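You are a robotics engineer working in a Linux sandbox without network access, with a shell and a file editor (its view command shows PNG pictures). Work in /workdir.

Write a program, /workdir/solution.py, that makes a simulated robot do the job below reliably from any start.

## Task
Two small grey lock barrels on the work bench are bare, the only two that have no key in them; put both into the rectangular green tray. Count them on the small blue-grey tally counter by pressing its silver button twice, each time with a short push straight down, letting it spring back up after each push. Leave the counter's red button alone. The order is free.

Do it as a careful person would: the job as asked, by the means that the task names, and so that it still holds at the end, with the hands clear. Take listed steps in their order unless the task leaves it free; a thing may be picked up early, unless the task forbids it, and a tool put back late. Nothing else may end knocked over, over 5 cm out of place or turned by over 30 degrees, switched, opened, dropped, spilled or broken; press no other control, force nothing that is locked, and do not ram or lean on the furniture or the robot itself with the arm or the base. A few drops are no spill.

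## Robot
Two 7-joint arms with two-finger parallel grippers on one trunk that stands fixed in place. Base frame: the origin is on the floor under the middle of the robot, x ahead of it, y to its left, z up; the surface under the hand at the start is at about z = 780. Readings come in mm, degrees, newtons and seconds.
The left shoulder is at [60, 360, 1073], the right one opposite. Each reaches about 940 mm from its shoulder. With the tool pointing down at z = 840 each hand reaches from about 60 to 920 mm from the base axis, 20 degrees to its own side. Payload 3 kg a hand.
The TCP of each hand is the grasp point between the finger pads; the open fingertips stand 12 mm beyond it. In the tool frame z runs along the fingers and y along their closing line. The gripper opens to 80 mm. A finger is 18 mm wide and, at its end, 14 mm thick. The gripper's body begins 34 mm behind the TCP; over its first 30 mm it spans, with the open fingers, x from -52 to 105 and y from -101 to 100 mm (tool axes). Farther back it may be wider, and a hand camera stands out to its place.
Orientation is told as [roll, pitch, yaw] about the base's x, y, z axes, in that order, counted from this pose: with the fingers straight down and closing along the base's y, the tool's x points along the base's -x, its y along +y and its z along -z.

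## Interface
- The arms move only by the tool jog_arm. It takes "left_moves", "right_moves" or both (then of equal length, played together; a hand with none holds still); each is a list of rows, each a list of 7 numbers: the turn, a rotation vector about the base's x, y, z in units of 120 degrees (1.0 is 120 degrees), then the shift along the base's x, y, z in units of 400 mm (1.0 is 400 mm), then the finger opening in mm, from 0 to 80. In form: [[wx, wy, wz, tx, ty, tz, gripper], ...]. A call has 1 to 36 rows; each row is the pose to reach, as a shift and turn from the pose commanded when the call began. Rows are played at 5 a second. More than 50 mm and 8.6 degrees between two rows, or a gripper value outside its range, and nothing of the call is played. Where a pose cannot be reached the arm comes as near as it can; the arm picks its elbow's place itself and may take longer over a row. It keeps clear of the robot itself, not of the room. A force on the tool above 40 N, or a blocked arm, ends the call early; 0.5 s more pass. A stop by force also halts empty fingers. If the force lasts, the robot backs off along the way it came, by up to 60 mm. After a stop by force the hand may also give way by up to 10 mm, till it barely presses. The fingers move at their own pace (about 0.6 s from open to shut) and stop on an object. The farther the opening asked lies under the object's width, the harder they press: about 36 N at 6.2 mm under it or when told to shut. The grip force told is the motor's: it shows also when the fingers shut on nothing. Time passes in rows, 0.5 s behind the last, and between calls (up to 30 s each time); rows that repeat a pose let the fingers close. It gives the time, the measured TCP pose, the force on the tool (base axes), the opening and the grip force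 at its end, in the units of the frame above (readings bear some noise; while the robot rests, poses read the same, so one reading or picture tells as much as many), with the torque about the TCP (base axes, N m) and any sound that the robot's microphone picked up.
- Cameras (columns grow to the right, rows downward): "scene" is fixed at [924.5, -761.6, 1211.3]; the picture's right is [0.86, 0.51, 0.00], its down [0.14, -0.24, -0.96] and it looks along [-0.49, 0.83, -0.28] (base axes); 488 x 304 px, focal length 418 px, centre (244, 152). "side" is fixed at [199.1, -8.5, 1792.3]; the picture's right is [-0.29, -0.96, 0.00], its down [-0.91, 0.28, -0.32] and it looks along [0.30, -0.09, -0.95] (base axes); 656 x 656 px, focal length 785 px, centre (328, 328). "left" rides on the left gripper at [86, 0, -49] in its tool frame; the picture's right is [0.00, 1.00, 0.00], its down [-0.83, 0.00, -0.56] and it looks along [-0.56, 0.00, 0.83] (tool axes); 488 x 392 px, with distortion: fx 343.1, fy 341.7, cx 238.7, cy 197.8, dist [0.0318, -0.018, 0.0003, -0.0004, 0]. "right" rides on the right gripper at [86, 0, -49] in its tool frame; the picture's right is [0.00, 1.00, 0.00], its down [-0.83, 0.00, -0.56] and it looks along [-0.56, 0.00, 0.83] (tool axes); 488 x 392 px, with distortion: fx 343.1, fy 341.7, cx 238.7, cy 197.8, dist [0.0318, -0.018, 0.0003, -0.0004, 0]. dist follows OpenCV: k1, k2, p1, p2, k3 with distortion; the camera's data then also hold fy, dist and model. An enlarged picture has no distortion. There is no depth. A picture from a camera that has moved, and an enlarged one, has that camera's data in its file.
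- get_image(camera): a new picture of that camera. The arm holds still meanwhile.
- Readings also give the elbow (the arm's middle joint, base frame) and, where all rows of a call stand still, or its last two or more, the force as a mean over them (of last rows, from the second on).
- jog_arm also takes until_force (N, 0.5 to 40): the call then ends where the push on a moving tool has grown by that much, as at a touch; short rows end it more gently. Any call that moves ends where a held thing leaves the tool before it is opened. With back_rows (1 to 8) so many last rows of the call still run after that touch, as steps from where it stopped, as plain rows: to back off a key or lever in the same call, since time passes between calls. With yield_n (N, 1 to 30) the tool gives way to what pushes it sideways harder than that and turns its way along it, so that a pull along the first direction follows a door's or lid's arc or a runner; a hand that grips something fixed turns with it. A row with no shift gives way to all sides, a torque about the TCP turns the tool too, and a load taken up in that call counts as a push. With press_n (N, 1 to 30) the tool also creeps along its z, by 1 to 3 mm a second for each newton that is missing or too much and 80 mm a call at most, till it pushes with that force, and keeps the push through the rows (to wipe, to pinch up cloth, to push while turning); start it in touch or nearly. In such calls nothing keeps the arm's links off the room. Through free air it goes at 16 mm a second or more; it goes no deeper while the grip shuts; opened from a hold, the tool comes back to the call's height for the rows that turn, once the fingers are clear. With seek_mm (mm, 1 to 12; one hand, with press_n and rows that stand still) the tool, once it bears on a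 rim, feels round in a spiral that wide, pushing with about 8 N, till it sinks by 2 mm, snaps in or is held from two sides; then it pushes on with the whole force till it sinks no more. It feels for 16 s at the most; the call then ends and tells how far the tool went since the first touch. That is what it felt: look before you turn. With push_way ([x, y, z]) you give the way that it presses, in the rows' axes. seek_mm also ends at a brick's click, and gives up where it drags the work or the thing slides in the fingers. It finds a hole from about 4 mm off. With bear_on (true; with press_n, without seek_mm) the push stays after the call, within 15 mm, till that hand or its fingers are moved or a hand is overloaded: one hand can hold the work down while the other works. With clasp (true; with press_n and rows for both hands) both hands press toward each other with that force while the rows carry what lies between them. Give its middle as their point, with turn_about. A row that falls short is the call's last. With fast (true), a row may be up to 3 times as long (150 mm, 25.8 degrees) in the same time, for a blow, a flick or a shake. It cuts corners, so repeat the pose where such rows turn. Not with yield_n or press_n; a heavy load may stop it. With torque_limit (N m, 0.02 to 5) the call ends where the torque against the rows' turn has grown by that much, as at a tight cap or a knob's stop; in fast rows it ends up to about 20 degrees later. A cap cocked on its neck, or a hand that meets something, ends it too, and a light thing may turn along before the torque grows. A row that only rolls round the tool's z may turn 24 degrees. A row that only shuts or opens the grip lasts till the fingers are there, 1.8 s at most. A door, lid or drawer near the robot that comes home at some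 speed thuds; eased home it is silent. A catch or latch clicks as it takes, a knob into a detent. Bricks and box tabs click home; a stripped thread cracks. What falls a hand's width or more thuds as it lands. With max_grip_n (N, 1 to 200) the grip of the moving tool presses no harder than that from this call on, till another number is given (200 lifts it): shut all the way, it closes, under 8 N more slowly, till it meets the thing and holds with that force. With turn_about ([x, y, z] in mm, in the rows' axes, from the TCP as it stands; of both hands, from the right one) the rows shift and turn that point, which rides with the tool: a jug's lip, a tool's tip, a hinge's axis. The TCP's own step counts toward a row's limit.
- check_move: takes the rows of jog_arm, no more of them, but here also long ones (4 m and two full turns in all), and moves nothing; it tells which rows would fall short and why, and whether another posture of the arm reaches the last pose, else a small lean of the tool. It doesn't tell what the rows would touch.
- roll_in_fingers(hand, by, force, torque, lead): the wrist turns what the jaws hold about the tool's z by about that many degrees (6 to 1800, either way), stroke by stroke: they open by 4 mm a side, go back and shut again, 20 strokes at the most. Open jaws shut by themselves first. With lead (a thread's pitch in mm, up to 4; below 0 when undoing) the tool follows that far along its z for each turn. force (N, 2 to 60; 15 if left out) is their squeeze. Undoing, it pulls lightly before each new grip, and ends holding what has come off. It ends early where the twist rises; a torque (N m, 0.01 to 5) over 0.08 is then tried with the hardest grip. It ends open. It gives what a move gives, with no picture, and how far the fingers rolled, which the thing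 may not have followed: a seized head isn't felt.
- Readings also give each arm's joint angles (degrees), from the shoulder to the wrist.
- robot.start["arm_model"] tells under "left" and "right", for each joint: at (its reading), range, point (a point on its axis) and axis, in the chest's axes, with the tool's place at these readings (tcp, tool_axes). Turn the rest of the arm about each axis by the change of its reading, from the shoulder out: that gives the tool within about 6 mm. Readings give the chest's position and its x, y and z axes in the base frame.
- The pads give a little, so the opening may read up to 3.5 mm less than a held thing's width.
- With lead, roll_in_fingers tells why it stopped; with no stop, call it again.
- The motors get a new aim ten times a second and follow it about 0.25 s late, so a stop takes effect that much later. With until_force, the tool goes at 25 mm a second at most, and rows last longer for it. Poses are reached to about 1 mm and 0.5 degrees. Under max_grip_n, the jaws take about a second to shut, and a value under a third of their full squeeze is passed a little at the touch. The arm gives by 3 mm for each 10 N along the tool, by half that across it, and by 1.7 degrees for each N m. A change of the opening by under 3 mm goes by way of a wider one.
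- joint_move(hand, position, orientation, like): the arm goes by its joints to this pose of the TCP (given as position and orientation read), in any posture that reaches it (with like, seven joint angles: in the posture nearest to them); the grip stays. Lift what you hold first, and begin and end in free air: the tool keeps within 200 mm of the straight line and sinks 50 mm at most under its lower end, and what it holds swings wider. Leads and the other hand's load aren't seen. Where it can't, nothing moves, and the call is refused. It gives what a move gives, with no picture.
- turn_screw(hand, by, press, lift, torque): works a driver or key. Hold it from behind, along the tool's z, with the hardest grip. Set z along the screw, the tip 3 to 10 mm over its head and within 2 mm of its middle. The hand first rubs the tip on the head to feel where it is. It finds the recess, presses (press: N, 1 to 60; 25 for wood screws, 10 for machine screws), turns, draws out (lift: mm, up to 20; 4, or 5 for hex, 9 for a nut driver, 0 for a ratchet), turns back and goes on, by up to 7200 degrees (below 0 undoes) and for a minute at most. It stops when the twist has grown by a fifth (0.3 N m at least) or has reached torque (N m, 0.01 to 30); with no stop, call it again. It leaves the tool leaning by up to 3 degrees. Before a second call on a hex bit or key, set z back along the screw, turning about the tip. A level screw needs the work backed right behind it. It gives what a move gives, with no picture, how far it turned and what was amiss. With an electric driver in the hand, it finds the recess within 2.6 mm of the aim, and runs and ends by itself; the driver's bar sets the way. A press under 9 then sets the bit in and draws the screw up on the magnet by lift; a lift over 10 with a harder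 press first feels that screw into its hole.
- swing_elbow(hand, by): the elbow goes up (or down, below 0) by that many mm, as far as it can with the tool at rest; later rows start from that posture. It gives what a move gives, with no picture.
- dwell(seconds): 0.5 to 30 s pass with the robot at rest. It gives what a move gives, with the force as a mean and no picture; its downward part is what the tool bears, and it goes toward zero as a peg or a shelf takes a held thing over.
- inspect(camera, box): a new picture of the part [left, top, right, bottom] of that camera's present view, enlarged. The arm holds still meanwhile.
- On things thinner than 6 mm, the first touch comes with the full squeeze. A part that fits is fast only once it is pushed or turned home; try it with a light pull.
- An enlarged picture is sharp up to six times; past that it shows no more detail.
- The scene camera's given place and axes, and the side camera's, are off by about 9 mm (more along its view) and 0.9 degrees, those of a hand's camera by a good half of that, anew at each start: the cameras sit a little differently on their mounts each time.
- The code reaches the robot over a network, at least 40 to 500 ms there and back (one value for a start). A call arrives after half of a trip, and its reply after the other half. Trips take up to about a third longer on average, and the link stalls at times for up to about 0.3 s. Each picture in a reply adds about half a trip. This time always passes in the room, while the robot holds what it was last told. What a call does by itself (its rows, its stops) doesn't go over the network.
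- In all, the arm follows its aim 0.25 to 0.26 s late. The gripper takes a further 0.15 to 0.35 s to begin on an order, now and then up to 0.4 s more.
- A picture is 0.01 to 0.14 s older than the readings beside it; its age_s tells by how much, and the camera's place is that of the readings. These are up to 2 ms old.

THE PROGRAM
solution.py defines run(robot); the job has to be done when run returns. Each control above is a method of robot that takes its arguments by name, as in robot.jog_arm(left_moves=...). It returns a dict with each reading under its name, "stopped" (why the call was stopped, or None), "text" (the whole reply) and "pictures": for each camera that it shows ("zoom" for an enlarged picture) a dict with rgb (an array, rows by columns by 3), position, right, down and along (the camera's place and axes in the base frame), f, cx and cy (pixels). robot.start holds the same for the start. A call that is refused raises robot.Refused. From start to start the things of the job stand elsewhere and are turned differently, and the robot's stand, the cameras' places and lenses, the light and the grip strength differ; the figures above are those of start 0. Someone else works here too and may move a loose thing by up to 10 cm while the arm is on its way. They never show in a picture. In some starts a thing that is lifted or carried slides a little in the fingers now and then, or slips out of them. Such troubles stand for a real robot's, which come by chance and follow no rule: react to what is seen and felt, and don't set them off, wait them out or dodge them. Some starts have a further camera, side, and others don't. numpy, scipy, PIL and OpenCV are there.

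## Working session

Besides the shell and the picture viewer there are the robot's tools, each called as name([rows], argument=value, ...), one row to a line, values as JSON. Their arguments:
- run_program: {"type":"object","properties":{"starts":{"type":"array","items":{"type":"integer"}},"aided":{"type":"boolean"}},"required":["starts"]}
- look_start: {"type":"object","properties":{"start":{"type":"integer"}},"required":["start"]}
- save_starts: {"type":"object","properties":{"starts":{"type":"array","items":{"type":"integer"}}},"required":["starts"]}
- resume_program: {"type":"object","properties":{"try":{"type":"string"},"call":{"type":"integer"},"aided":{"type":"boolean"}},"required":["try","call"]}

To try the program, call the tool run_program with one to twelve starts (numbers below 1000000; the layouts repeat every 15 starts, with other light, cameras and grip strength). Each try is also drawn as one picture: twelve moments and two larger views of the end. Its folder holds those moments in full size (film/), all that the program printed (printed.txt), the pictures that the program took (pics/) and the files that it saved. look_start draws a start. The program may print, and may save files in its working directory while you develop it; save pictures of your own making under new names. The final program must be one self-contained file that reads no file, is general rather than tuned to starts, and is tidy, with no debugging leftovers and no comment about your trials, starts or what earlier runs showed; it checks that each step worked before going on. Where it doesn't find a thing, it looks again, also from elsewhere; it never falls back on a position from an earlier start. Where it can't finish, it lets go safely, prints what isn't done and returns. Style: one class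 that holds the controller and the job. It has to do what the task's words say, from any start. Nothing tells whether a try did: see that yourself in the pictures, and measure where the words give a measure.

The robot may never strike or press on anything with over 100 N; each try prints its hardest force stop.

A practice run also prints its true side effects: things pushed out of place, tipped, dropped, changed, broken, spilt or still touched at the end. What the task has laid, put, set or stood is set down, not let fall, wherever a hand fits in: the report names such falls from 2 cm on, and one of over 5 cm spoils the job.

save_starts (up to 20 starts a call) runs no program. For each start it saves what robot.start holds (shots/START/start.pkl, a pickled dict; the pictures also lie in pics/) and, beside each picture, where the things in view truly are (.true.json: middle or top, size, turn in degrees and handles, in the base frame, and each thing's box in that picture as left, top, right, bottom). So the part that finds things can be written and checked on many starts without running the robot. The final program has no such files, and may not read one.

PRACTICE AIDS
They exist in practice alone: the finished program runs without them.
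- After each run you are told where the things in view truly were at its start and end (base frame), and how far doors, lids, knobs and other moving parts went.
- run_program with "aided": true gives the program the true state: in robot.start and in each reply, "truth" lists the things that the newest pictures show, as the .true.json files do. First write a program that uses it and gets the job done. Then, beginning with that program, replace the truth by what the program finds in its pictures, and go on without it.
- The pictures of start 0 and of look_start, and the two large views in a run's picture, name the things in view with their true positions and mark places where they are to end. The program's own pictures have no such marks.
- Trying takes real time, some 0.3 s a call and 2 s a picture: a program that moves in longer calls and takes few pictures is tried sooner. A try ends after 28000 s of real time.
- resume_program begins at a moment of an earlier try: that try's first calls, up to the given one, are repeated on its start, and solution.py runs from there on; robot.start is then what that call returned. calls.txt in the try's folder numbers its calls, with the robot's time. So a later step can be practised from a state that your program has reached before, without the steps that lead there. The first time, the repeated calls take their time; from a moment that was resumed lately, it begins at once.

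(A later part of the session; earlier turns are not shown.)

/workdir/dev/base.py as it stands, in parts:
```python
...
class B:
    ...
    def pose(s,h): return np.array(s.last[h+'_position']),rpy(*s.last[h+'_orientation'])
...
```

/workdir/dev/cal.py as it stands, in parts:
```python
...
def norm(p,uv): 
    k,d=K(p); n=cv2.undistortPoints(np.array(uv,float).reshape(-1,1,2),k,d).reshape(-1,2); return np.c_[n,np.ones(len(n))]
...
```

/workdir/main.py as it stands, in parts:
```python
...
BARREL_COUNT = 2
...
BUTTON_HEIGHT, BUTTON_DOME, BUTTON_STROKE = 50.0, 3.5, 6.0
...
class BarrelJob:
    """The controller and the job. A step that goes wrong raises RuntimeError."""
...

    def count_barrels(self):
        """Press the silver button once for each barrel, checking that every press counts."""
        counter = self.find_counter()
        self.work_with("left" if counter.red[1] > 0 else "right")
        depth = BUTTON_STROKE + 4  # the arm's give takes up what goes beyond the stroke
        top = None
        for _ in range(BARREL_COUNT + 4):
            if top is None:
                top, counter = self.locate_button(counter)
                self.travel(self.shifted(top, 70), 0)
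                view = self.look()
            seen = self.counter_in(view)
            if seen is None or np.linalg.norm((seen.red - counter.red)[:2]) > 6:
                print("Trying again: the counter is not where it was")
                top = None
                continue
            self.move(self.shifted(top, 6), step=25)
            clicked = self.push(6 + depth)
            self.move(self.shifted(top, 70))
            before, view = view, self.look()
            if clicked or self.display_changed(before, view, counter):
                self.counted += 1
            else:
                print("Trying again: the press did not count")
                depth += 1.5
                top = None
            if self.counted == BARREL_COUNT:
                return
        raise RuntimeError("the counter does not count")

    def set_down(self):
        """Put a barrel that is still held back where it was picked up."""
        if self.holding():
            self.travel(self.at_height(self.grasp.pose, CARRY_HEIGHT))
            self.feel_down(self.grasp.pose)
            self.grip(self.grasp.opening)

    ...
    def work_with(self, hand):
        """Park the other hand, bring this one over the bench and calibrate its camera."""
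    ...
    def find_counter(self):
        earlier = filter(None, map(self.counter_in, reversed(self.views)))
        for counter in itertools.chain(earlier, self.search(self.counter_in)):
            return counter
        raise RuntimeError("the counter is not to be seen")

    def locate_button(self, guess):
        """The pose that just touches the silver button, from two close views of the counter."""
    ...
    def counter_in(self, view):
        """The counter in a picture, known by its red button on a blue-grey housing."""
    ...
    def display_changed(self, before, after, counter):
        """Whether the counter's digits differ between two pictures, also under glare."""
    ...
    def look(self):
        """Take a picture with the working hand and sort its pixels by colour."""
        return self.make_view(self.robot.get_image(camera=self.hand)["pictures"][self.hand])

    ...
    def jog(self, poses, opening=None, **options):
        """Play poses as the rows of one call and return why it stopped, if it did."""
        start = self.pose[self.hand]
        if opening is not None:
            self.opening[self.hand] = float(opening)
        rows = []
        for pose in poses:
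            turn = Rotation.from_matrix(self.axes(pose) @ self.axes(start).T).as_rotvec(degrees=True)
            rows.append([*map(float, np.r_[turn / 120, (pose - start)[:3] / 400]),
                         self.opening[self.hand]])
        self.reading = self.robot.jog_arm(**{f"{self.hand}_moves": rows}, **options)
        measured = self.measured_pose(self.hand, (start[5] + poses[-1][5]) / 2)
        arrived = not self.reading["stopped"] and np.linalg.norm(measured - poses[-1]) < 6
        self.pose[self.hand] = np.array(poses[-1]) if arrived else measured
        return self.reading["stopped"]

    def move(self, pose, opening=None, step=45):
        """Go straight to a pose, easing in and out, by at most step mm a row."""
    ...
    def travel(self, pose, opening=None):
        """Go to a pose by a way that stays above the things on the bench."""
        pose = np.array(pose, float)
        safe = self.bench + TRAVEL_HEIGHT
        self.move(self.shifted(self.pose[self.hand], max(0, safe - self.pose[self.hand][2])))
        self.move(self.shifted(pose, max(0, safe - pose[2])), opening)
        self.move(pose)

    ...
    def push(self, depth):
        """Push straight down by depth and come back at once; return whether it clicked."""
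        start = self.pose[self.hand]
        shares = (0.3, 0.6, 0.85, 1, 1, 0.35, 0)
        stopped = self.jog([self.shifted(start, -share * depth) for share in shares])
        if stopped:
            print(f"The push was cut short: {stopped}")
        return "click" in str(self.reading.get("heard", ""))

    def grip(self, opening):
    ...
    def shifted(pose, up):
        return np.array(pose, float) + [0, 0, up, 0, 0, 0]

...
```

resume_program(try="015_start2251", call=75, aided=true)

```text
start 2251: the program ran to its end; ended at 230 s after 58 calls; force stops 0; side effects: none; picture: runs/016_start2251/film.png
truly, at the start (base frame, mm): lock barrel middle [784.0, 83.0, 786.0], turned -150.0 degrees; parts tray middle [369.0, -77.0, 797.0], turned 116.0 degrees; lock barrel middle [529.0, -7.0, 786.0], turned 87.0 degrees; count key middle [504.0, -293.0, 830.0], slid to -0.0 (shut 0.0, open 6.0); zero key middle [504.0, -264.0, 830.0], slid to -0.0 (shut 0.0, open 6.0); lock set middle [645.0, -36.0, 789.0], turned 150.0 degrees; lock set middle [777.0, -72.0, 831.0], turned -107.0 degrees; lock set middle [768.0, -51.0, 804.0], turned 179.0 degrees; lock set middle [779.0, -67.0, 818.0], turned 143.0 degrees; lock set middle [704.0, -78.0, 799.0], turned 4.0 degrees; desk lamp middle [365.0, -550.0, 1008.0], turned 145.0 degrees; key pair middle [729.0, -48.0, 792.0], turned -164.0 degrees; lock set middle [597.0, -252.0, 786.0], turned -95.0 degrees; lock set middle [597.0, -353.0, 786.0], turned 95.0 degrees; lock set middle [737.0, 270.0, 795.0], turned 104.0 degrees; key pair middle [724.0, -93.0, 803.0], turned 29.0 degrees
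truly, at the end (base frame, mm): lock barrel middle [351.0, -80.0, 790.0], turned -64.0 degrees; parts tray middle [369.0, -77.0, 797.0], turned 116.0 degrees; lock barrel middle [395.0, -91.0, 790.0], turned 26.0 degrees; count key middle [504.0, -293.0, 830.0], slid to -0.0 (shut 0.0, open 6.0); zero key middle [504.0, -264.0, 830.0], slid to -0.0 (shut 0.0, open 6.0); lock set middle [597.0, -252.0, 786.0], turned -95.0 degrees; lock set middle [597.0, -353.0, 786.0], turned 95.0 degrees; key pair middle [708.0, -315.0, 801.0], turned -11.0 degrees; key pair middle [703.0, -244.0, 789.0], turned -29.0 degrees; key pair middle [694.0, -211.0, 793.0], turned -53.0 degrees; lock set middle [719.0, -249.0, 802.0], turned 28.0 degrees; lock set middle [733.0, -264.0, 796.0], turned 55.0 degrees; lock set middle [703.0, -186.0, 804.0], turned -3.0 degrees; lock set middle [719.0, -304.0, 790.0], turned 23.0 degrees; key pair middle [730.0, -322.0, 801.0], turned 82.0 degrees; lock set middle [700.0, -151.0, 812.0], turned -51.0 degrees
truly, parts that move: count key slides from 0 (shut) to 6 (open) mm: -0 at the start, -0 to 5.1 on the way, -0 at the end; zero key slides from 0 (shut) to 6 (open) mm: -0 at the start, -0 to -0 on the way, -0 at the end
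[502.8, -296.3, 917.3]
0.6 1 from 852.0 -> 846.3 key [-0.0] F 0.3 dt 2.2 None stopped in row 8 (right hand): the force on the tool changed by as much as 
0.6 1 from 851.6 -> 846.0 key [0.1] F 0.6 dt 2.2 None stopped in row 8 (right hand): the force on the tool changed by as much as 
1 1 from 852.5 -> 845.7 key [0.6] F 2.5 dt 2.4 None stopped in row 9 (right hand): the force on the tool changed by as much as 
1 1 from 851.7 -> 846.3 key [-0.0] F 0.7 dt 2.3 None stopped in row 8 (right hand): the force on the tool changed by as much as 
1 1 from 851.8 -> 846.3 key [0.0] F 0.5 dt 2.3 None stopped in row 8 (right hand): the force on the tool changed by as much as 
1 2 from 851.4 -> 846.1 key [0.1] F 0.7 dt 1.6 None stopped in row 5 (right hand): the force on the tool changed by as much as 
1 2 from 852.4 -> 846.0 key [0.3] F 0.6 dt 1.6 None stopped in row 5 (right hand): the force on the tool changed by as much as 
1.5 1 from 851.0 -> 844.5 key [1.8] F 2.0 dt 2.6 None stopped in row 10 (right hand): the force on the tool changed by as much as
1.5 1 from 851.0 -> 844.7 key [1.6] F 0.9 dt 2.3 None stopped in row 8 (right hand): the force on the tool changed by as much as 
1.5 2 from 851.3 -> 845.5 key [0.9] F 2.3 dt 1.7 None stopped in row 6 (right hand): the force on the tool changed by as much as 
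2 1 from 851.9 -> 844.3 key [1.9] F 1.3 dt 2.7 None stopped in row 10 (right hand): the force on the tool changed by as much as
2 1 from 850.9 -> 844.2 key [2.1] F 1.1 dt 2.6 None stopped in row 10 (right hand): the force on the tool changed by as much as
2 2 from 851.0 -> 844.4 key [2.0] F 2.1 dt 1.7 click stopped in row 6 (right hand): the force on the tool changed by as much as 
3 1 from 852.3 -> 841.4 key [5.0] F 3.1 dt 3.5 click stopped in row 14 (right hand): the force on the tool changed by as much as
4 1 from 851.1 -> 841.3 key [5.0] F 3.6 dt 3.4 click stopped in row 14 (right hand): the force on the tool changed by as much as
4 1 from 850.8 -> 841.4 key [5.1] F 3.0 dt 3.4 click stopped in row 14 (right hand): the force on the tool changed by as much as
4 1.5 from 850.8 -> 841.3 key [4.9] F 2.1 dt 2.8 click stopped in row 10 (right hand): the force on the tool changed by as much as
4 2 from 850.0 -> 841.1 key [5.1] F 3.1 dt 2.1 click stopped in row 7 (right hand): the force on the tool changed by as much as
```

```bash
cd /workdir && cat > solution.py <<'EOF'
import numpy as np
def run(robot):
    l=robot.jog_arm(right_moves=[[0,0,0,0,0,0,0]]*2)
    robot.get_image(camera='right')
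    def key(l): return [t.get('now') for t in l.get('truth',[]) if t['name']=='count key']
    def go(p):
        l=robot.jog_arm(right_moves=[[0,0,0,0,0,0,0]])
        d=(np.array(p)-l['right_position']); n=int(np.linalg.norm(d)/15)+2
        return robot.jog_arm(right_moves=[[0,0,0,*map(float,d*min(k/n,1)/400),0] for k in range(1,n+2)])
    for uf,step,z0,back in [(5,1.5,852,[0]),(5,1.5,852,[-6,0]),(5,1.5,852,[6]),(5,1.5,855,[0]),(5,1.5,849,[0]),(5,1.5,870,[0]),(5,2,852,[0]),(5,2,853,[0]),(5,2.5,852,[0]),(5,2.5,853,[0]),(5,3,852,[0]),(5,3,853,[0]),(5,3.5,852,[0]),(5,3.5,853.5,[0])]:
        l0=go([503,-295.5,z0]); t0=l0['time_s']
        zs=[-k*step for k in range(1,int(18/step)+1)]+back
        l=robot.jog_arm(right_moves=[[0,0,0,0,0,z/400,0] for z in zs],until_force=uf,back_rows=len(back))
        print(uf,step,back,'from',l0['right_position'][2],'->',l['right_position'],'key',key(l),'F',l['right_contact_force'][2],'dt',round(l['time_s']-t0,1),l.get('heard'),(l['stopped'] or '')[:230])
    go([503,-295.5,917]); robot.get_image(camera='right')
EOF
```

```text
(no output)
```

resume_program(try="015_start2251", call=75, aided=true)

```text
start 2251: the program ran to its end; ended at 219 s after 47 calls; force stops 1, the hardest at 40 N; side effects: none; picture: runs/017_start2251/film.png
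truly, at the start (base frame, mm): lock barrel middle [784.0, 83.0, 786.0], turned -150.0 degrees; parts tray middle [369.0, -77.0, 797.0], turned 116.0 degrees; lock barrel middle [529.0, -7.0, 786.0], turned 87.0 degrees; count key middle [504.0, -293.0, 830.0], slid to -0.0 (shut 0.0, open 6.0); zero key middle [504.0, -264.0, 830.0], slid to -0.0 (shut 0.0, open 6.0); lock set middle [645.0, -36.0, 789.0], turned 150.0 degrees; lock set middle [777.0, -72.0, 831.0], turned -107.0 degrees; lock set middle [768.0, -51.0, 804.0], turned 179.0 degrees; lock set middle [779.0, -67.0, 818.0], turned 143.0 degrees; lock set middle [704.0, -78.0, 799.0], turned 4.0 degrees; desk lamp middle [365.0, -550.0, 1008.0], turned 145.0 degrees; key pair middle [729.0, -48.0, 792.0], turned -164.0 degrees; lock set middle [597.0, -252.0, 786.0], turned -95.0 degrees; lock set middle [597.0, -353.0, 786.0], turned 95.0 degrees; lock set middle [737.0, 270.0, 795.0], turned 104.0 degrees; key pair middle [724.0, -93.0, 803.0], turned 29.0 degrees
truly, at the end (base frame, mm): lock barrel middle [351.0, -80.0, 790.0], turned -64.0 degrees; parts tray middle [369.0, -77.0, 797.0], turned 116.0 degrees; lock barrel middle [395.0, -91.0, 790.0], turned 26.0 degrees; count key middle [504.0, -293.0, 830.0], slid to -0.0 (shut 0.0, open 6.0); zero key middle [504.0, -264.0, 830.0], slid to -0.0 (shut 0.0, open 6.0); lock set middle [597.0, -252.0, 786.0], turned -95.0 degrees; lock set middle [597.0, -353.0, 786.0], turned 95.0 degrees; key pair middle [708.0, -315.0, 801.0], turned -11.0 degrees; key pair middle [703.0, -244.0, 789.0], turned -29.0 degrees; key pair middle [694.0, -211.0, 793.0], turned -53.0 degrees; lock set middle [719.0, -249.0, 802.0], turned 28.0 degrees; lock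 set middle [733.0, -264.0, 796.0], turned 55.0 degrees; lock set middle [703.0, -186.0, 804.0], turned -3.0 degrees; lock set middle [700.0, -151.0, 812.0], turned -51.0 degrees; lock set middle [719.0, -304.0, 790.0], turned 23.0 degrees; key pair middle [730.0, -322.0, 801.0], turned 82.0 degrees
truly, parts that move: count key slides from 0 (shut) to 6 (open) mm: -0 at the start, -0 to 5.4 on the way, -0 at the end; zero key slides from 0 (shut) to 6 (open) mm: -0 at the start, -0 to -0 on the way, -0 at the end
5 1.5 [0] from 852.0 -> [502.8, -294.7, 857.5] key [-0.0] F 0.2 dt 3.5 click 
5 1.5 [-6, 0] from 851.8 -> [502.5, -296.2, 858.4] key [-0.0] F -1.2 dt 3.7 click 
5 1.5 [6] from 851.6 -> [504.1, -295.3, 863.6] key [-0.0] F -0.5 dt 3.5 click 
5 1.5 [0] from 855.4 -> [502.9, -295.9, 841.4] key [5.0] F 3.4 dt 3.3 click stopped in row 13 (right hand): the force on the tool changed by as much as was asked; the commanded pose now lies on the row's line, as far along as the tool got
5 1.5 [0] from 847.6 -> [502.4, -295.6, 856.7] key [-0.0] F -0.1 dt 3.0 click 
5 1.5 [0] from 869.5 -> [503.3, -295.4, 871.4] key [-0.0] F -0.4 dt 3.8 None 
5 2 [0] from 852.0 -> [501.0, -295.4, 857.3] key [-0.0] F -1.2 dt 3.0 click 
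5 2 [0] from 853.8 -> [505.2, -295.4, 840.9] key [5.4] F 2.3 dt 2.6 click stopped in row 10 (right hand): the force on the tool changed by as much as was asked; the commanded pose now lies on the row's line, as far along as the tool got
5 2.5 [0] from 851.0 -> [502.1, -295.7, 857.4] key [-0.0] F -0.7 dt 2.6 click 
5 2.5 [0] from 852.8 -> [503.5, -295.6, 841.1] key [5.0] F 2.2 dt 2.2 click stopped in row 8 (right hand): the force on the tool changed by as much as was asked; the commanded pose now lies on the row's line, as far along as the tool got
5 3 [0] from 850.6 -> [501.8, -296.3, 841.4] key [4.0] F 2.9 dt 1.7 click stopped in row 6 (right hand): the force on the tool passed its limit at 40 N (the readings are from after the stop); the commanded pose is now the measured one
5 3 [0] from 852.1 -> [501.9, -295.8, 856.7] key [-0.0] F 0.3 dt 2.5 click 
5 3.5 [0] from 852.6 -> [503.3, -295.0, 841.1] key [5.1] F 2.1 dt 1.8 click stopped in row 6 (right hand): the force on the tool changed by as much as was asked; the commanded pose now lies on the row's line, as far along as the tool got
5 3.5 [0] from 852.7 -> [503.5, -296.0, 841.2] key [5.2] F 2.2 dt 1.8 click stopped in row 6 (right hand): the force on the tool changed by as much as was asked; the commanded pose now lies on the row's line, as far along as the tool got
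```

```bash
cd /workdir && cat > solution.py <<'EOF'
import numpy as np
def run(robot):
    l=robot.jog_arm(right_moves=[[0,0,0,0,0,0,0]]*2)
    robot.get_image(camera='right')
    rng=np.random.default_rng(1)
    def key(l): return [t.get('now') for t in l.get('truth',[]) if t['name']=='count key']
    def go(p):
        l=robot.jog_arm(right_moves=[[0,0,0,0,0,0,0]])
        d=(np.array(p)-l['right_position']); n=int(np.linalg.norm(d)/15)+2
        return robot.jog_arm(right_moves=[[0,0,0,*map(float,d*min(k/n,1)/400),0] for k in range(1,n+2)])
    for back in [[-2.5,-4.5,-5.5]]*8+[[-2.5,-4.5,-5.5,-5.5,6]]*8+[[-2.5,-4.5,-5.5,6]]*4+[[-2,-3.3,-4,-4,6]]*3+[[-2.5,-4.5,-5.5,-5.5,6,-3,-5,-5,6]]:
        l0=go([503+rng.normal()*1.5,-295.5+rng.normal()*1.5,851+rng.uniform(-3,3)]); t0=l0['time_s']
        zs=[-k for k in range(1,14)]; zs+=[zs[-1]+b for b in back]
        l=robot.jog_arm(right_moves=[[0,0,0,0,0,z/400,0] for z in zs],until_force=0.7,back_rows=min(8,len(back)))
        print(back,'from',l0['right_position'],'->',l['right_position'][2],'key',key(l),'F',l['right_contact_force'][2],'dt',round(l['time_s']-t0,1),l.get('heard'),(l['stopped'] or '')[:90])
    print(l['text'][-400:])
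    go([503,-295.5,917]); robot.get_image(camera='right')
EOF
```

```text
(no output)
```

resume_program(try="015_start2251", call=75, aided=true)

```text
start 2251: the program crashed; ended at 198 s after 32 calls; force stops 0; side effects: tally key is still touched; picture: runs/018_start2251/film.png
truly, at the start (base frame, mm): lock barrel middle [784.0, 83.0, 786.0], turned -150.0 degrees; parts tray middle [369.0, -77.0, 797.0], turned 116.0 degrees; lock barrel middle [529.0, -7.0, 786.0], turned 87.0 degrees; count key middle [504.0, -293.0, 830.0], slid to -0.0 (shut 0.0, open 6.0); zero key middle [504.0, -264.0, 830.0], slid to -0.0 (shut 0.0, open 6.0); lock set middle [645.0, -36.0, 789.0], turned 150.0 degrees; lock set middle [777.0, -72.0, 831.0], turned -107.0 degrees; lock set middle [768.0, -51.0, 804.0], turned 179.0 degrees; lock set middle [779.0, -67.0, 818.0], turned 143.0 degrees; lock set middle [704.0, -78.0, 799.0], turned 4.0 degrees; desk lamp middle [365.0, -550.0, 1008.0], turned 145.0 degrees; key pair middle [729.0, -48.0, 792.0], turned -164.0 degrees; lock set middle [597.0, -252.0, 786.0], turned -95.0 degrees; lock set middle [597.0, -353.0, 786.0], turned 95.0 degrees; lock set middle [737.0, 270.0, 795.0], turned 104.0 degrees; key pair middle [724.0, -93.0, 803.0], turned 29.0 degrees
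truly, at the end (base frame, mm): lock barrel middle [351.0, -80.0, 790.0], turned -64.0 degrees; parts tray middle [369.0, -77.0, 797.0], turned 116.0 degrees; lock barrel middle [395.0, -91.0, 790.0], turned 26.0 degrees; count key middle [504.0, -293.0, 830.0], slid to 0.2 (shut 0.0, open 6.0); zero key middle [504.0, -264.0, 830.0], slid to -0.0 (shut 0.0, open 6.0); lock set middle [597.0, -252.0, 786.0], turned -95.0 degrees; lock set middle [597.0, -353.0, 786.0], turned 95.0 degrees; key pair middle [708.0, -315.0, 801.0], turned -11.0 degrees; key pair middle [703.0, -244.0, 789.0], turned -29.0 degrees; key pair middle [694.0, -211.0, 793.0], turned -53.0 degrees; lock set middle [719.0, -249.0, 802.0], turned 28.0 degrees; lock set middle [733.0, -264.0, 796.0], turned 55.0 degrees; lock set middle [703.0, -186.0, 804.0], turned -3.0 degrees; lock set middle [719.0, -304.0, 790.0], turned 23.0 degrees; key pair middle [730.0, -322.0, 801.0], turned 82.0 degrees; lock set middle [700.0, -151.0, 812.0], turned -51.0 degrees
truly, parts that move: count key slides from 0 (shut) to 6 (open) mm: -0 at the start, -0 to 5.3 on the way, 0.2 at the end; zero key slides from 0 (shut) to 6 (open) mm: -0 at the start, -0 to -0 on the way, -0 at the end
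[-2.5, -4.5, -5.5] from [502.0, -293.6, 848.7] -> 841.7 key [4.6] F 2.6 dt 2.6 click 
[-2.5, -4.5, -5.5] from [501.2, -294.9, 850.1] -> 841.5 key [4.6] F 2.4 dt 2.9 click 
[-2.5, -4.5, -5.5] from [502.0, -294.3, 850.8] -> 841.8 key [4.4] F 4.0 dt 3.1 click 
[-2.5, -4.5, -5.5] from [502.8, -296.7, 850.4] -> 841.0 key [5.3] F 3.2 dt 3.0 click 
[-2.5, -4.5, -5.5] from [501.6, -295.9, 848.7] -> 841.5 key [4.8] F 1.8 dt 2.5 click 
[-2.5, -4.5, -5.5] from [503.6, -295.3, 849.6] -> 841.8 key [4.4] F 2.4 dt 2.9 click 
[-2.5, -4.5, -5.5] from [501.4, -295.7, 851.7] -> 841.7 key [4.5] F 2.3 dt 3.2 click 
[-2.5, -4.5, -5.5] from [503.2, -293.8, 853.0] -> 842.3 key [4.0] F 2.3 dt 3.4 click 
[-2.5, -4.5, -5.5, -5.5, 6] from [499.3, -299.3, 850.3] -> 851.7 key [-0.0] F -0.4 dt 3.3 click 
Traceback (most recent call last):
  File "solution.py", line 14, in run
    l=robot.jog_arm(right_moves=[[0,0,0,0,0,z/400,0] for z in zs],until_force=0.7,back_rows=min(8,len(back)))
Refused: the controller broke the call off; the robot may have moved
```

```bash
cd /workdir && cp solution.py dev/exp_push.py && cp main.py solution.py && md5sum main.py solution.py && ls runs | tail -4 && ls runs/018_start2251 && tail -6 runs/018_start2251/calls.txt && tail -14 runs/018_start2251/printed.txt | cut -c1-200
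```

```text
e8457c5ba2f4174baf6654532fd05616  main.py
e8457c5ba2f4174baf6654532fd05616  solution.py
015_start9008
016_start2251
017_start2251
018_start2251
calls.txt
film
film.png
pics
printed.txt
solution.py
101 187.6 s jog_arm
102 188.4 s jog_arm
103 189.6 s jog_arm
104 192.9 s jog_arm
105 193.7 s jog_arm
106 194.9 s jog_arm
[-2.5, -4.5, -5.5, -5.5, 6] from [499.3, -299.3, 850.3] -> 851.7 key [-0.0] F -0.4 dt 3.3 click 
Traceback (most recent call last):
  File "solution.py", line 14, in run
    l=robot.jog_arm(right_moves=[[0,0,0,0,0,z/400,0] for z in zs],until_force=0.7,back_rows=min(8,len(back)))
Refused: the controller broke the call off; the robot may have moved
```

```bash
cd /workdir && cat > solution.py <<'EOF'
import numpy as np
def run(robot):
    l=robot.jog_arm(right_moves=[[0,0,0,0,0,0,0]]*2)
    robot.get_image(camera='right')
    rng=np.random.default_rng(1)
    def key(l): return [t.get('now') for t in l.get('truth',[]) if t['name']=='count key']
    def go(p):
        l=robot.jog_arm(right_moves=[[0,0,0,0,0,0,0]])
        d=(np.array(p)-l['right_position']); n=int(np.linalg.norm(d)/15)+2
        return robot.jog_arm(right_moves=[[0,0,0,*map(float,d*min(k/n,1)/400),0] for k in range(1,n+2)])
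    for back in [[-2.5,-4.5,-5.5]]*8+[[-2.5,-4.5,-5.5,-5.5,6]]*6+[[-3,-5,-6,-6.5]]*6+[[-3,-5,-6,-6.5,6]]*10+[[-3,-5,-6,6,-3,-5,-6,6]]:
        l0=go([503+rng.normal()*1.5,-295.5+rng.normal()*1.5,851+rng.uniform(-3,3)]); t0=l0['time_s']
        zs=[-k for k in range(1,14)]; zs+=[zs[-1]+b for b in back]
        try:
            l=robot.jog_arm(right_moves=[[0,0,0,0,0,z/400,0] for z in zs],until_force=0.7,back_rows=len(back))
        except robot.Refused as e:
            print('REFUSED',back,l0['right_position'],e); continue
        print(back,'z0',l0['right_position'][2],'->',l['right_position'][2],key(l),'F',l['right_contact_force'][2],'dt',round(l['time_s']-t0,1),l.get('heard'),(l['stopped'] or '')[:90])
    print(l['text'][-300:])
    go([503,-295.5,917]); robot.get_image(camera='right')
EOF
```

```text
(no output)
```

resume_program(try="015_start2251", call=75, aided=true)

```text
start 2251: the program ran to its end; ended at 317 s after 98 calls; force stops 0; side effects: none; picture: runs/019_start2251/film.png
truly, at the start (base frame, mm): lock barrel middle [784.0, 83.0, 786.0], turned -150.0 degrees; parts tray middle [369.0, -77.0, 797.0], turned 116.0 degrees; lock barrel middle [529.0, -7.0, 786.0], turned 87.0 degrees; count key middle [504.0, -293.0, 830.0], slid to -0.0 (shut 0.0, open 6.0); zero key middle [504.0, -264.0, 830.0], slid to -0.0 (shut 0.0, open 6.0); lock set middle [645.0, -36.0, 789.0], turned 150.0 degrees; lock set middle [777.0, -72.0, 831.0], turned -107.0 degrees; lock set middle [768.0, -51.0, 804.0], turned 179.0 degrees; lock set middle [779.0, -67.0, 818.0], turned 143.0 degrees; lock set middle [704.0, -78.0, 799.0], turned 4.0 degrees; desk lamp middle [365.0, -550.0, 1008.0], turned 145.0 degrees; key pair middle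 [729.0, -48.0, 792.0], turned -164.0 degrees; lock set middle [597.0, -252.0, 786.0], turned -95.0 degrees; lock set middle [597.0, -353.0, 786.0], turned 95.0 degrees; lock set middle [737.0, 270.0, 795.0], turned 104.0 degrees; key pair middle [724.0, -93.0, 803.0], turned 29.0 degrees
truly, at the end (base frame, mm): lock barrel middle [351.0, -80.0, 790.0], turned -64.0 degrees; parts tray middle [369.0, -77.0, 797.0], turned 116.0 degrees; lock barrel middle [395.0, -91.0, 790.0], turned 26.0 degrees; count key middle [504.0, -293.0, 830.0], slid to -0.0 (shut 0.0, open 6.0); zero key middle [504.0, -264.0, 830.0], slid to -0.0 (shut 0.0, open 6.0); lock set middle [597.0, -252.0, 786.0], turned -95.0 degrees; lock set middle [597.0, -353.0, 786.0], turned 95.0 degrees; key pair middle [708.0, -315.0, 801.0], turned -11.0 degrees; key pair middle [703.0, -244.0, 789.0], turned -29.0 degrees; key pair middle [694.0, -211.0, 793.0], turned -53.0 degrees; lock set middle [719.0, -249.0, 802.0], turned 28.0 degrees; lock set middle [733.0, -264.0, 796.0], turned 55.0 degrees; lock set middle [703.0, -186.0, 804.0], turned -3.0 degrees; lock set middle [700.0, -151.0, 812.0], turned -51.0 degrees; lock set middle [719.0, -304.0, 790.0], turned 23.0 degrees; key pair middle [730.0, -322.0, 801.0], turned 82.0 degrees
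truly, parts that move: count key slides from 0 (shut) to 6 (open) mm: -0 at the start, -0 to 6 on the way, -0 at the end; zero key slides from 0 (shut) to 6 (open) mm: -0 at the start, -0 to -0 on the way, -0 at the end
 849.0 -> 841.8 [4.4] F 2.6 dt 2.5 click 
[-2.5, -4.5, -5.5] z0 849.3 -> 841.6 [4.4] F 2.4 dt 2.7 click 
[-2.5, -4.5, -5.5] z0 850.3 -> 842.1 [4.1] F 3.1 dt 3.1 click 
[-2.5, -4.5, -5.5] z0 850.2 -> 841.2 [5.4] F 3.2 dt 3.1 click 
[-2.5, -4.5, -5.5] z0 848.8 -> 841.5 [4.7] F 2.6 dt 2.5 click 
[-2.5, -4.5, -5.5] z0 849.3 -> 842.0 [4.2] F 1.9 dt 2.9 click 
[-2.5, -4.5, -5.5] z0 851.1 -> 841.9 [4.4] F 2.0 dt 3.3 click 
[-2.5, -4.5, -5.5] z0 852.9 -> 842.0 [4.3] F 3.0 dt 3.4 click 
[-2.5, -4.5, -5.5, -5.5, 6] z0 850.5 -> 851.3 [-0.0] F -1.3 dt 3.3 click 
REFUSED [-2.5, -4.5, -5.5, -5.5, 6] [502.2, -295.0, 854.4] the controller broke the call off; the robot may have moved
[-2.5, -4.5, -5.5, -5.5, 6] z0 851.7 -> 851.7 [-0.0] F -0.5 dt 3.6 click 
[-2.5, -4.5, -5.5, -5.5, 6] z0 853.0 -> 852.6 [-0.0] F -0.5 dt 4.0 click 
[-2.5, -4.5, -5.5, -5.5, 6] z0 849.8 -> 852.7 [-0.0] F 0.6 dt 3.4 click 
[-2.5, -4.5, -5.5, -5.5, 6] z0 852.7 -> 851.6 [-0.0] F -0.1 dt 3.8 click 
[-3, -5, -6, -6.5] z0 853.4 -> 840.3 [5.9] F 3.1 dt 3.7 click 
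[-3, -5, -6, -6.5] z0 851.5 -> 840.7 [5.5] F 2.5 dt 3.4 click 
[-3, -5, -6, -6.5] z0 851.1 -> 841.3 [4.9] F 2.1 dt 3.1 click 
[-3, -5, -6, -6.5] z0 850.7 -> 841.0 [5.3] F 1.7 dt 3.3 click 
REFUSED [-3, -5, -6, -6.5] [502.9, -294.3, 852.2] the controller broke the call off; the robot may have moved
[-3, -5, -6, -6.5] z0 850.2 -> 841.6 [4.6] F 2.0 dt 3.2 click 
[-3, -5, -6, -6.5, 6] z0 851.1 -> 852.0 [-0.0] F -0.5 dt 3.3 click 
[-3, -5, -6, -6.5, 6] z0 850.1 -> 851.5 [-0.0] F -0.2 dt 3.3 click 
[-3, -5, -6, -6.5, 6] z0 853.1 -> 852.8 [-0.0] F 0.0 dt 4.0 click 
[-3, -5, -6, -6.5, 6] z0 851.0 -> 851.2 [-0.0] F 0.2 dt 3.3 click 
[-3, -5, -6, -6.5, 6] z0 851.2 -> 851.7 [-0.0] F -0.4 dt 3.7 click 
[-3, -5, -6, -6.5, 6] z0 854.2 -> 851.7 [-0.0] F 0.3 dt 4.3 click 
[-3, -5, -6, -6.5, 6] z0 852.9 -> 852.6 [-0.0] F 0.1 dt 3.9 click 
REFUSED [-3, -5, -6, -6.5, 6] [503.7, -295.3, 848.8] the controller broke the call off; the robot may have moved
[-3, -5, -6, -6.5, 6] z0 853.8 -> 850.8 [-0.0] F -0.3 dt 4.0 click 
[-3, -5, -6, -6.5, 6] z0 849.9 -> 851.5 [-0.0] F 0.2 dt 3.3 click 
[-3, -5, -6, 6, -3, -5, -6, 6] z0 850.7 -> 852.4 [-0.0] F 0.2 dt 4.2 click, click 
 9.0, 147.4, -2.7, 24.5, 10.3]
right_elbow: [188.4, -351.5, 1371.2]
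right joints allow a turn about the tool's z of: [110.0, -260.0]
a touch in row 7; it went on from row 14
chest position: [0.0, -0.0, 1073.1]
chest axes: [[1.0, 0.0, -0.0001], [0.0, 1.0, 0.0], [0.0001, 0.0, 1.0]]
heard: click, click
```

```bash
cd /workdir && cat > solution.py <<'EOF'
import numpy as np
def run(robot):
    l=robot.jog_arm(right_moves=[[0,0,0,0,0,0,0]]*2)
    robot.get_image(camera='right')
    rng=np.random.default_rng(1)
    def key(l): return [t.get('now') for t in l.get('truth',[]) if t['name']=='count key'][0]
    def go(p):
        l=robot.jog_arm(right_moves=[[0,0,0,0,0,0,0]])
        d=(np.array(p)-l['right_position']); n=int(np.linalg.norm(d)/15)+2
        return robot.jog_arm(right_moves=[[0,0,0,*map(float,d*min(k/n,1)/400),0] for k in range(1,n+2)])
    def rows(zs): return [[0,0,0,0,0,z/400,0] for z in zs]
    for back,n in [([-3,-5,-6],12),([-3,-5,-6,-6,6],34)]:
        out=[]
        for i in range(n):
            go([503+rng.normal()*1.5,-295.5+rng.normal()*1.5,852+rng.uniform(-3,3)])
            try:
                a=robot.jog_arm(right_moves=rows(range(-1,-15,-1)),until_force=0.7)
                l=robot.jog_arm(right_moves=rows(back))
            except robot.Refused as e:
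                out.append('REFUSED'); continue
            out.append(f"{key(a)}{'!' if a.get('heard') or not a['stopped'] else ''}>{key(l)} {(l.get('heard') or 'NONE')}{' STOP' if l['stopped'] else ''}")
        print(back,'; '.join(out))
    go([503,-295.5,917]); robot.get_image(camera='right')
EOF
cp solution.py dev/exp_push2.py
```

```text
(no output)
```

resume_program(try="015_start2251", call=75, aided=true)

```text
start 2251: the program ran to its end; ended at 418 s after 189 calls; force stops 0; side effects: none; picture: runs/020_start2251/film.png
truly, at the start (base frame, mm): lock barrel middle [784.0, 83.0, 786.0], turned -150.0 degrees; parts tray middle [369.0, -77.0, 797.0], turned 116.0 degrees; lock barrel middle [529.0, -7.0, 786.0], turned 87.0 degrees; count key middle [504.0, -293.0, 830.0], slid to -0.0 (shut 0.0, open 6.0); zero key middle [504.0, -264.0, 830.0], slid to -0.0 (shut 0.0, open 6.0); lock set middle [645.0, -36.0, 789.0], turned 150.0 degrees; lock set middle [777.0, -72.0, 831.0], turned -107.0 degrees; lock set middle [768.0, -51.0, 804.0], turned 179.0 degrees; lock set middle [779.0, -67.0, 818.0], turned 143.0 degrees; lock set middle [704.0, -78.0, 799.0], turned 4.0 degrees; desk lamp middle [365.0, -550.0, 1008.0], turned 145.0 degrees; key pair middle [729.0, -48.0, 792.0], turned -164.0 degrees; lock set middle [597.0, -252.0, 786.0], turned -95.0 degrees; lock set middle [597.0, -353.0, 786.0], turned 95.0 degrees; lock set middle [737.0, 270.0, 795.0], turned 104.0 degrees; key pair middle [724.0, -93.0, 803.0], turned 29.0 degrees
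truly, at the end (base frame, mm): lock barrel middle [351.0, -80.0, 790.0], turned -64.0 degrees; parts tray middle [369.0, -77.0, 797.0], turned 116.0 degrees; lock barrel middle [395.0, -91.0, 790.0], turned 26.0 degrees; count key middle [504.0, -293.0, 830.0], slid to -0.0 (shut 0.0, open 6.0); zero key middle [504.0, -264.0, 830.0], slid to -0.0 (shut 0.0, open 6.0); lock set middle [597.0, -252.0, 786.0], turned -95.0 degrees; lock set middle [597.0, -353.0, 786.0], turned 95.0 degrees; key pair middle [708.0, -315.0, 801.0], turned -11.0 degrees; key pair middle [703.0, -244.0, 789.0], turned -29.0 degrees; lock set middle [719.0, -249.0, 802.0], turned 28.0 degrees; key pair middle [694.0, -211.0, 793.0], turned -53.0 degrees; lock set middle [733.0, -264.0, 796.0], turned 55.0 degrees; lock set middle [703.0, -186.0, 804.0], turned -3.0 degrees; key pair middle [730.0, -322.0, 801.0], turned 82.0 degrees; lock set middle [719.0, -304.0, 790.0], turned 23.0 degrees; lock set middle [700.0, -151.0, 812.0], turned -51.0 degrees
truly, parts that move: count key slides from 0 (shut) to 6 (open) mm: -0 at the start, -0 to 5.4 on the way, -0 at the end; zero key slides from 0 (shut) to 6 (open) mm: -0 at the start, -0 to -0 on the way, -0 at the end
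[-3, -5, -6] 0.3>4.6 click; 0.1>5.0 click; 0.0>5.4 click; 0.1>5.4 click; -0.0>5.4 click; 0.2>4.5 click; 0.0>5.0 click; 0.0>4.4 click; 0.4>5.4 click; 0.1>5.1 click; -0.0>5.0 click; -0.0>4.3 click
[-3, -5, -6, -6, 6] 0.2>-0.0 click; 0.2>-0.0 click; 0.2>-0.0 click; -0.0>-0.0 click; 0.0>-0.0 click; 0.3>-0.0 click; 0.0>-0.0 click; 0.1>-0.0 click; 0.1>-0.0 click; 0.0>-0.0 click; 0.1>-0.0 click; -0.0>-0.0 click; -0.0>-0.0 click; 0.4>-0.0 click; -0.0>-0.0 click; 0.1>-0.0 click; 0.2>-0.0 click; 0.0>-0.0 click; 0.0>-0.0 click; 0.1>-0.0 click; 0.0>-0.0 click; -0.0>-0.0 click; -0.0>-0.0 click; 0.1>-0.0 click; -0.0>-0.0 click; 0.5>-0.0 click; 0.0>-0.0 click; 0.1>-0.0 click; -0.0>-0.0 click; -0.0>-0.0 click; -0.0>-0.0 click; 0.1>-0.0 click; 0.1>-0.0 click; 0.1>-0.0 click
```

```bash
cd /workdir && python - <<'EOF'
s=open('main.py').read()
def rep(a,b):
    global s
    assert s.count(a)==1,(a,s.count(a)); s=s.replace(a,b)
rep("""        depth = BUTTON_STROKE + 4  # the arm's give takes up what goes beyond the stroke
""","""        depth = BUTTON_STROKE + 0.5  # the arm gives a little under the button's spring
""")
rep("""            self.move(self.shifted(top, 6), step=25)
            clicked = self.push(6 + depth)
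""","""            self.move(self.shifted(top, 7), step=25)
            clicked = self.push(depth)
""")
rep("""                depth += 1.5
""","""                depth += 0.75
""")
rep('''        """Push straight down by depth and come back at once; return whether it clicked."""
        start = self.pose[self.hand]
        shares = (0.3, 0.6, 0.85, 1, 1, 0.35, 0)
        stopped = self.jog([self.shifted(start, -share * depth) for share in shares])
        if stopped:
            print(f"The push was cut short: {stopped}")
        return "click" in str(self.reading.get("heard", ""))
''','''        """Feel down to the button, push it in by depth and let it up; return whether it clicked."""
        def clicked():
            return "click" in str(self.reading.get("heard", ""))

        above = self.pose[self.hand]
        touched = self.jog([self.shifted(above, -down) for down in range(1, 17)], until_force=0.7)
        if touched and not clicked():
            top = self.pose[self.hand]
            self.jog([self.shifted(top, -share * depth) for share in (0.5, 0.8, 1, 1, -1)])
        return clicked()
''')
rep("""        self.reading = self.robot.jog_arm(**{f"{self.hand}_moves": rows}, **options)
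""","""        try:
            self.reading = self.robot.jog_arm(**{f"{self.hand}_moves": rows}, **options)
        except self.robot.Refused as refusal:
            self.reading = {**self.robot.dwell(seconds=0.5), "stopped": str(refusal)}
""")
open('main.py','w').write(s)
EOF
cat > dev/refuse.py <<'EOF'


class _Refusing:
    """Practice only: breaks off some moves half way, as the controller did in a test."""
    def __init__(s, robot):
        s._r = robot; s.start = robot.start; s.Refused = robot.Refused; s.n = 0; s.pushes = 0
        s.rng = np.random.default_rng(int(abs(robot.start["left_position"][0]) * 10))
    def __getattr__(s, name):
        return getattr(s._r, name)
    def jog_arm(s, **kw):
        import sys
        s.n += 1
        who = sys._getframe(2).f_code.co_name
        s.pushes += who == "push"
        if s.rng.random() < 0.04 or (who == "push" and s.pushes == 2):
            k = "left_moves" if "left_moves" in kw else "right_moves"
            kw[k] = kw[k][:max(1, (len(kw[k]) + 1) // 2)]
            s._r.jog_arm(**kw)
            print("## faked refusal", s.n, who, sys._getframe(3).f_code.co_name, sys._getframe(4).f_code.co_name)
            raise s.Refused("broken off")
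        return s._r.jog_arm(**kw)
def run(robot):
    BarrelJob(_Refusing(robot)).run()
EOF
cat main.py dev/refuse.py > solution.py; python -c "import ast;ast.parse(open('/workdir/solution.py').read())"; diff dev/v3.py main.py
```

```text
155c155
<         depth = BUTTON_STROKE + 4  # the arm's give takes up what goes beyond the stroke
---
>         depth = BUTTON_STROKE + 0.5  # the arm gives a little under the button's spring
167,168c167,168
<             self.move(self.shifted(top, 6), step=25)
<             clicked = self.push(6 + depth)
---
>             self.move(self.shifted(top, 7), step=25)
>             clicked = self.push(depth)
175c175
<                 depth += 1.5
---
>                 depth += 0.75
748c748,751
<         self.reading = self.robot.jog_arm(**{f"{self.hand}_moves": rows}, **options)
---
>         try:
>             self.reading = self.robot.jog_arm(**{f"{self.hand}_moves": rows}, **options)
>         except self.robot.Refused as refusal:
>             self.reading = {**self.robot.dwell(seconds=0.5), "stopped": str(refusal)}
798,804c801,810
<         """Push straight down by depth and come back at once; return whether it clicked."""
<         start = self.pose[self.hand]
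<         shares = (0.3, 0.6, 0.85, 1, 1, 0.35, 0)
<         stopped = self.jog([self.shifted(start, -share * depth) for share in shares])
<         if stopped:
<             print(f"The push was cut short: {stopped}")
<         return "click" in str(self.reading.get("heard", ""))
---
>         """Feel down to the button, push it in by depth and let it up; return whether it clicked."""
>         def clicked():
>             return "click" in str(self.reading.get("heard", ""))
> 
>         above = self.pose[self.hand]
>         touched = self.jog([self.shifted(above, -down) for down in range(1, 17)], until_force=0.7)
>         if touched and not clicked():
>             top = self.pose[self.hand]
>             self.jog([self.shifted(top, -share * depth) for share in (0.5, 0.8, 1, 1, -1)])
>         return clicked()
```

run_program(starts=[2,4,8], aided=true)

```text
start 2: the program ran to its end; ended at 169 s after 92 calls; force stops 0; side effects: none; picture: runs/021_start2/film.png
truly, at the start (base frame, mm): lock barrel middle [784.0, 83.0, 786.0], turned -150.0 degrees; parts tray middle [337.0, -191.0, 797.0], turned -93.0 degrees; lock barrel middle [529.0, -7.0, 786.0], turned 87.0 degrees; count key middle [504.0, -293.0, 830.0], slid to -0.0 (shut 0.0, open 6.0); zero key middle [504.0, -264.0, 830.0], slid to -0.0 (shut 0.0, open 6.0); desk lamp middle [365.0, -551.0, 1008.0], turned 145.0 degrees; lock set middle [645.0, -36.0, 789.0], turned 150.0 degrees; lock set middle [777.0, -72.0, 831.0], turned -107.0 degrees; lock set middle [704.0, -78.0, 799.0], turned 4.0 degrees; lock set middle [779.0, -67.0, 818.0], turned 143.0 degrees; lock set middle [768.0, -51.0, 804.0], turned 179.0 degrees; key pair middle [724.0, -94.0, 803.0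], turned 29.0 degrees; key pair middle [694.0, -98.0, 809.0], turned 79.0 degrees; lock set middle [597.0, -353.0, 786.0], turned 95.0 degrees; key pair middle [728.0, -48.0, 792.0], turned -164.0 degrees; lock set middle [597.0, -252.0, 786.0], turned -95.0 degrees
truly, at the end (base frame, mm): lock barrel middle [314.0, -202.0, 790.0], turned -94.0 degrees; parts tray middle [337.0, -191.0, 797.0], turned -93.0 degrees; lock barrel middle [349.0, -215.0, 790.0], turned 176.0 degrees; count key middle [504.0, -293.0, 830.0], slid to -0.0 (shut 0.0, open 6.0); zero key middle [504.0, -264.0, 830.0], slid to -0.0 (shut 0.0, open 6.0); lock set middle [645.0, -36.0, 789.0], turned 150.0 degrees; key pair middle [694.0, -98.0, 809.0], turned 79.0 degrees; lock set middle [597.0, -252.0, 786.0], turned -95.0 degrees; lock set middle [700.0, -151.0, 812.0], turned -51.0 degrees; lock set middle [687.0, -136.0, 794.0], turned -80.0 degrees; lock set middle [704.0, -78.0, 799.0], turned 4.0 degrees; key pair middle [724.0, -94.0, 803.0], turned 29.0 degrees; lock set middle [703.0, -187.0, 804.0], turned -3.0 degrees; key pair middle [694.0, -212.0, 793.0], turned -53.0 degrees; key pair middle [707.0, -154.0, 786.0], turned -71.0 degrees; lock set middle [713.0, -82.0, 788.0], turned 97.0 degrees
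truly, parts that move: count key slides from 0 (shut) to 6 (open) mm: -0 at the start, -0 to 5.4 on the way, -0 at the end; zero key slides from 0 (shut) to 6 (open) mm: -0 at the start, -0 to -0 on the way, -0 at the end
## faked refusal 48 move travel look_from
Looking from elsewhere: the right hand did not get there (broken off)
## faked refusal 55 push count_barrels run
Done: 2 of 2 barrels in the tray, 2 of 2 counted.

start 4: the program ran to its end; ended at 177 s after 94 calls; force stops 0; side effects: none; picture: runs/021_start4/film.png
truly, at the start (base frame, mm): lock barrel middle [834.0, 33.0, 786.0], turned -150.0 degrees; parts tray middle [438.0, -240.0, 797.0], turned -33.0 degrees; lock barrel middle [579.0, -57.0, 786.0], turned 87.0 degrees; count key middle [554.0, -343.0, 830.0], slid to -0.0 (shut 0.0, open 6.0); zero key middle [554.0, -314.0, 830.0], slid to -0.0 (shut 0.0, open 6.0); desk lamp middle [415.0, -601.0, 1008.0], turned 145.0 degrees; lock set middle [647.0, -302.0, 786.0], turned -95.0 degrees; lock set middle [647.0, -403.0, 786.0], turned 95.0 degrees; lock set middle [695.0, -86.0, 789.0], turned 150.0 degrees
truly, at the end (base frame, mm): lock barrel middle [436.0, -249.0, 790.0], turned 146.0 degrees; parts tray middle [438.0, -240.0, 797.0], turned -33.0 degrees; lock barrel middle [462.0, -227.0, 790.0], turned 145.0 degrees; count key middle [554.0, -343.0, 830.0], slid to -0.0 (shut 0.0, open 6.0); zero key middle [554.0, -314.0, 830.0], slid to -0.0 (shut 0.0, open 6.0); lock set middle [695.0, -86.0, 789.0], turned 150.0 degrees; key pair middle [744.0, -148.0, 809.0], turned 79.0 degrees; lock set middle [647.0, -302.0, 786.0], turned -95.0 degrees; lock set middle [750.0, -201.0, 812.0], turned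 -51.0 degrees; lock set middle [737.0, -186.0, 794.0], turned -80.0 degrees; lock set middle [754.0, -128.0, 799.0], turned 4.0 degrees; key pair middle [774.0, -144.0, 803.0], turned 29.0 degrees
truly, parts that move: count key slides from 0 (shut) to 6 (open) mm: -0 at the start, -0 to 5.2 on the way, -0 at the end; zero key slides from 0 (shut) to 6 (open) mm: -0 at the start, -0 to -0 on the way, -0 at the end; test lock turns from 0 (shut) to 90 (open) degrees: 0 at the start, 0 to 0 on the way, 0 at the end
## faked refusal 9 move travel look_from
Looking from elsewhere: the left hand did not get there (broken off)
## faked refusal 10 move travel look_from
Looking from elsewhere: the left hand did not get there (broken off)
## faked refusal 54 push count_barrels run
## faked refusal 55 push count_barrels run
Done: 2 of 2 barrels in the tray, 2 of 2 counted.

start 8: the program ran to its end; ended at 184 s after 109 calls; force stops 0; side effects: none; picture: runs/021_start8/film.png
truly, at the start (base frame, mm): lock barrel middle [784.0, 83.0, 786.0], turned -150.0 degrees; parts tray middle [457.0, -150.0, 797.0], turned 51.0 degrees; lock barrel middle [529.0, -7.0, 786.0], turned 87.0 degrees; count key middle [504.0, -293.0, 830.0], slid to -0.0 (shut 0.0, open 6.0); zero key middle [504.0, -264.0, 830.0], slid to -0.0 (shut 0.0, open 6.0); lock set middle [597.0, -252.0, 786.0], turned -95.0 degrees; lock set middle [597.0, -353.0, 786.0], turned 95.0 degrees; desk lamp middle [365.0, -551.0, 1008.0], turned 145.0 degrees; lock set middle [645.0, -36.0, 789.0], turned 150.0 degrees; key pair middle [708.0, -316.0, 801.0], turned -11.0 degrees; lock set middle [704.0, -78.0, 799.0], turned 4.0 degrees; lock set middle [700.0, -151.0, 812.0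], turned -51.0 degrees; key pair middle [694.0, -98.0, 809.0], turned 79.0 degrees; key pair middle [694.0, -212.0, 793.0], turned -53.0 degrees; lock set middle [703.0, -187.0, 804.0], turned -3.0 degrees; lock set middle [719.0, -250.0, 802.0], turned 28.0 degrees
truly, at the end (base frame, mm): lock barrel middle [444.0, -145.0, 790.0], turned -127.0 degrees; parts tray middle [457.0, -150.0, 797.0], turned 51.0 degrees; lock barrel middle [467.0, -177.0, 790.0], turned 45.0 degrees; count key middle [504.0, -293.0, 830.0], slid to -0.0 (shut 0.0, open 6.0); zero key middle [504.0, -264.0, 830.0], slid to -0.0 (shut 0.0, open 6.0); lock set middle [645.0, -36.0, 789.0], turned 150.0 degrees; key pair middle [694.0, -98.0, 809.0], turned 79.0 degrees; lock set middle [597.0, -252.0, 786.0], turned -95.0 degrees; lock set middle [700.0, -151.0, 812.0], turned -51.0 degrees; lock set middle [687.0, -136.0, 794.0], turned -80.0 degrees; lock set middle [704.0, -78.0, 799.0], turned 4.0 degrees; key pair middle [724.0, -94.0, 803.0], turned 29.0 degrees; lock set middle [703.0, -187.0, 804.0], turned -3.0 degrees; key pair middle [694.0, -212.0, 793.0], turned -53.0 degrees; key pair middle [707.0, -154.0, 786.0], turned -71.0 degrees; lock set middle [713.0, -82.0, 788.0], turned 97.0 degrees
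truly, parts that move: count key slides from 0 (shut) to 6 (open) mm: -0 at the start, -0 to 5.8 on the way, -0 at the end; zero key slides from 0 (shut) to 6 (open) mm: -0 at the start, -0 to -0 on the way, -0 at the end
## faked refusal 14 feel_down pick_barrel fill_tray
Trying again: the hand met something 7 mm above the barrel's place
## faked refusal 17 move travel look_from
Looking from elsewhere: the left hand did not get there (broken off)
## faked refusal 25 move carry place_barrel
Trying again: the left hand did not get there (broken off)
## faked refusal 29 feel_down place_barrel fill_tray
## faked refusal 57 move travel look_from
Looking from elsewhere: the right hand did not get there (broken off)
## faked refusal 66 push count_barrels run
## faked refusal 67 move count_barrels run
Could not count barrels: the right hand did not get there (broken off)
Not done: 2 of 2 barrels in the tray, 0 of 2 counted.
```

```bash
cd /workdir && python - <<'EOF'
s=open('main.py').read()
a=s.index("    def count_barrels(self):"); b=s.index("    def set_down(self):")
s=s[:a]+'''    def count_barrels(self):
        """Press the silver button once for each barrel, a little deeper after each miss."""
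        counter = self.find_counter()
        top = None
        for attempt in range(BARREL_COUNT + 4):
            try:
                if top is None:
                    self.work_with("left" if counter.red[1] > 0 else "right")
                    top, counter = self.locate_button(counter)
                    self.travel(self.shifted(top, 70), 0)
                misses = attempt - self.counted
                self.press_button(counter, top, BUTTON_STROKE + 0.5 * (1 + misses))
            except RuntimeError as trouble:
                print(f"Trying again: {trouble}")
                top = None
            if self.counted == BARREL_COUNT:
                return
        raise RuntimeError("the counter does not count")

    def press_button(self, counter, top, depth):
        """Press once from above the button; the press counts if it clicks or the digits change."""
        before = self.look()
        seen = self.counter_in(before)
        if seen is None or np.linalg.norm((seen.red - counter.red)[:2]) > 6:
            raise RuntimeError("the counter is not where it was")
        count = self.counted + 1
        self.move(self.shifted(top, 7), step=25)
        if self.push(depth):
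            self.counted = count
        self.move(self.shifted(top, 70))
        if self.display_changed(before, self.look(), counter):
            self.counted = count
        if self.counted < count:
            raise RuntimeError("the press did not count")

'''+s[b:]
open('main.py','w').write(s)
EOF
cat main.py dev/refuse.py > solution.py; python -c "import ast;ast.parse(open('/workdir/solution.py').read())"
```

```text
(no output)
```

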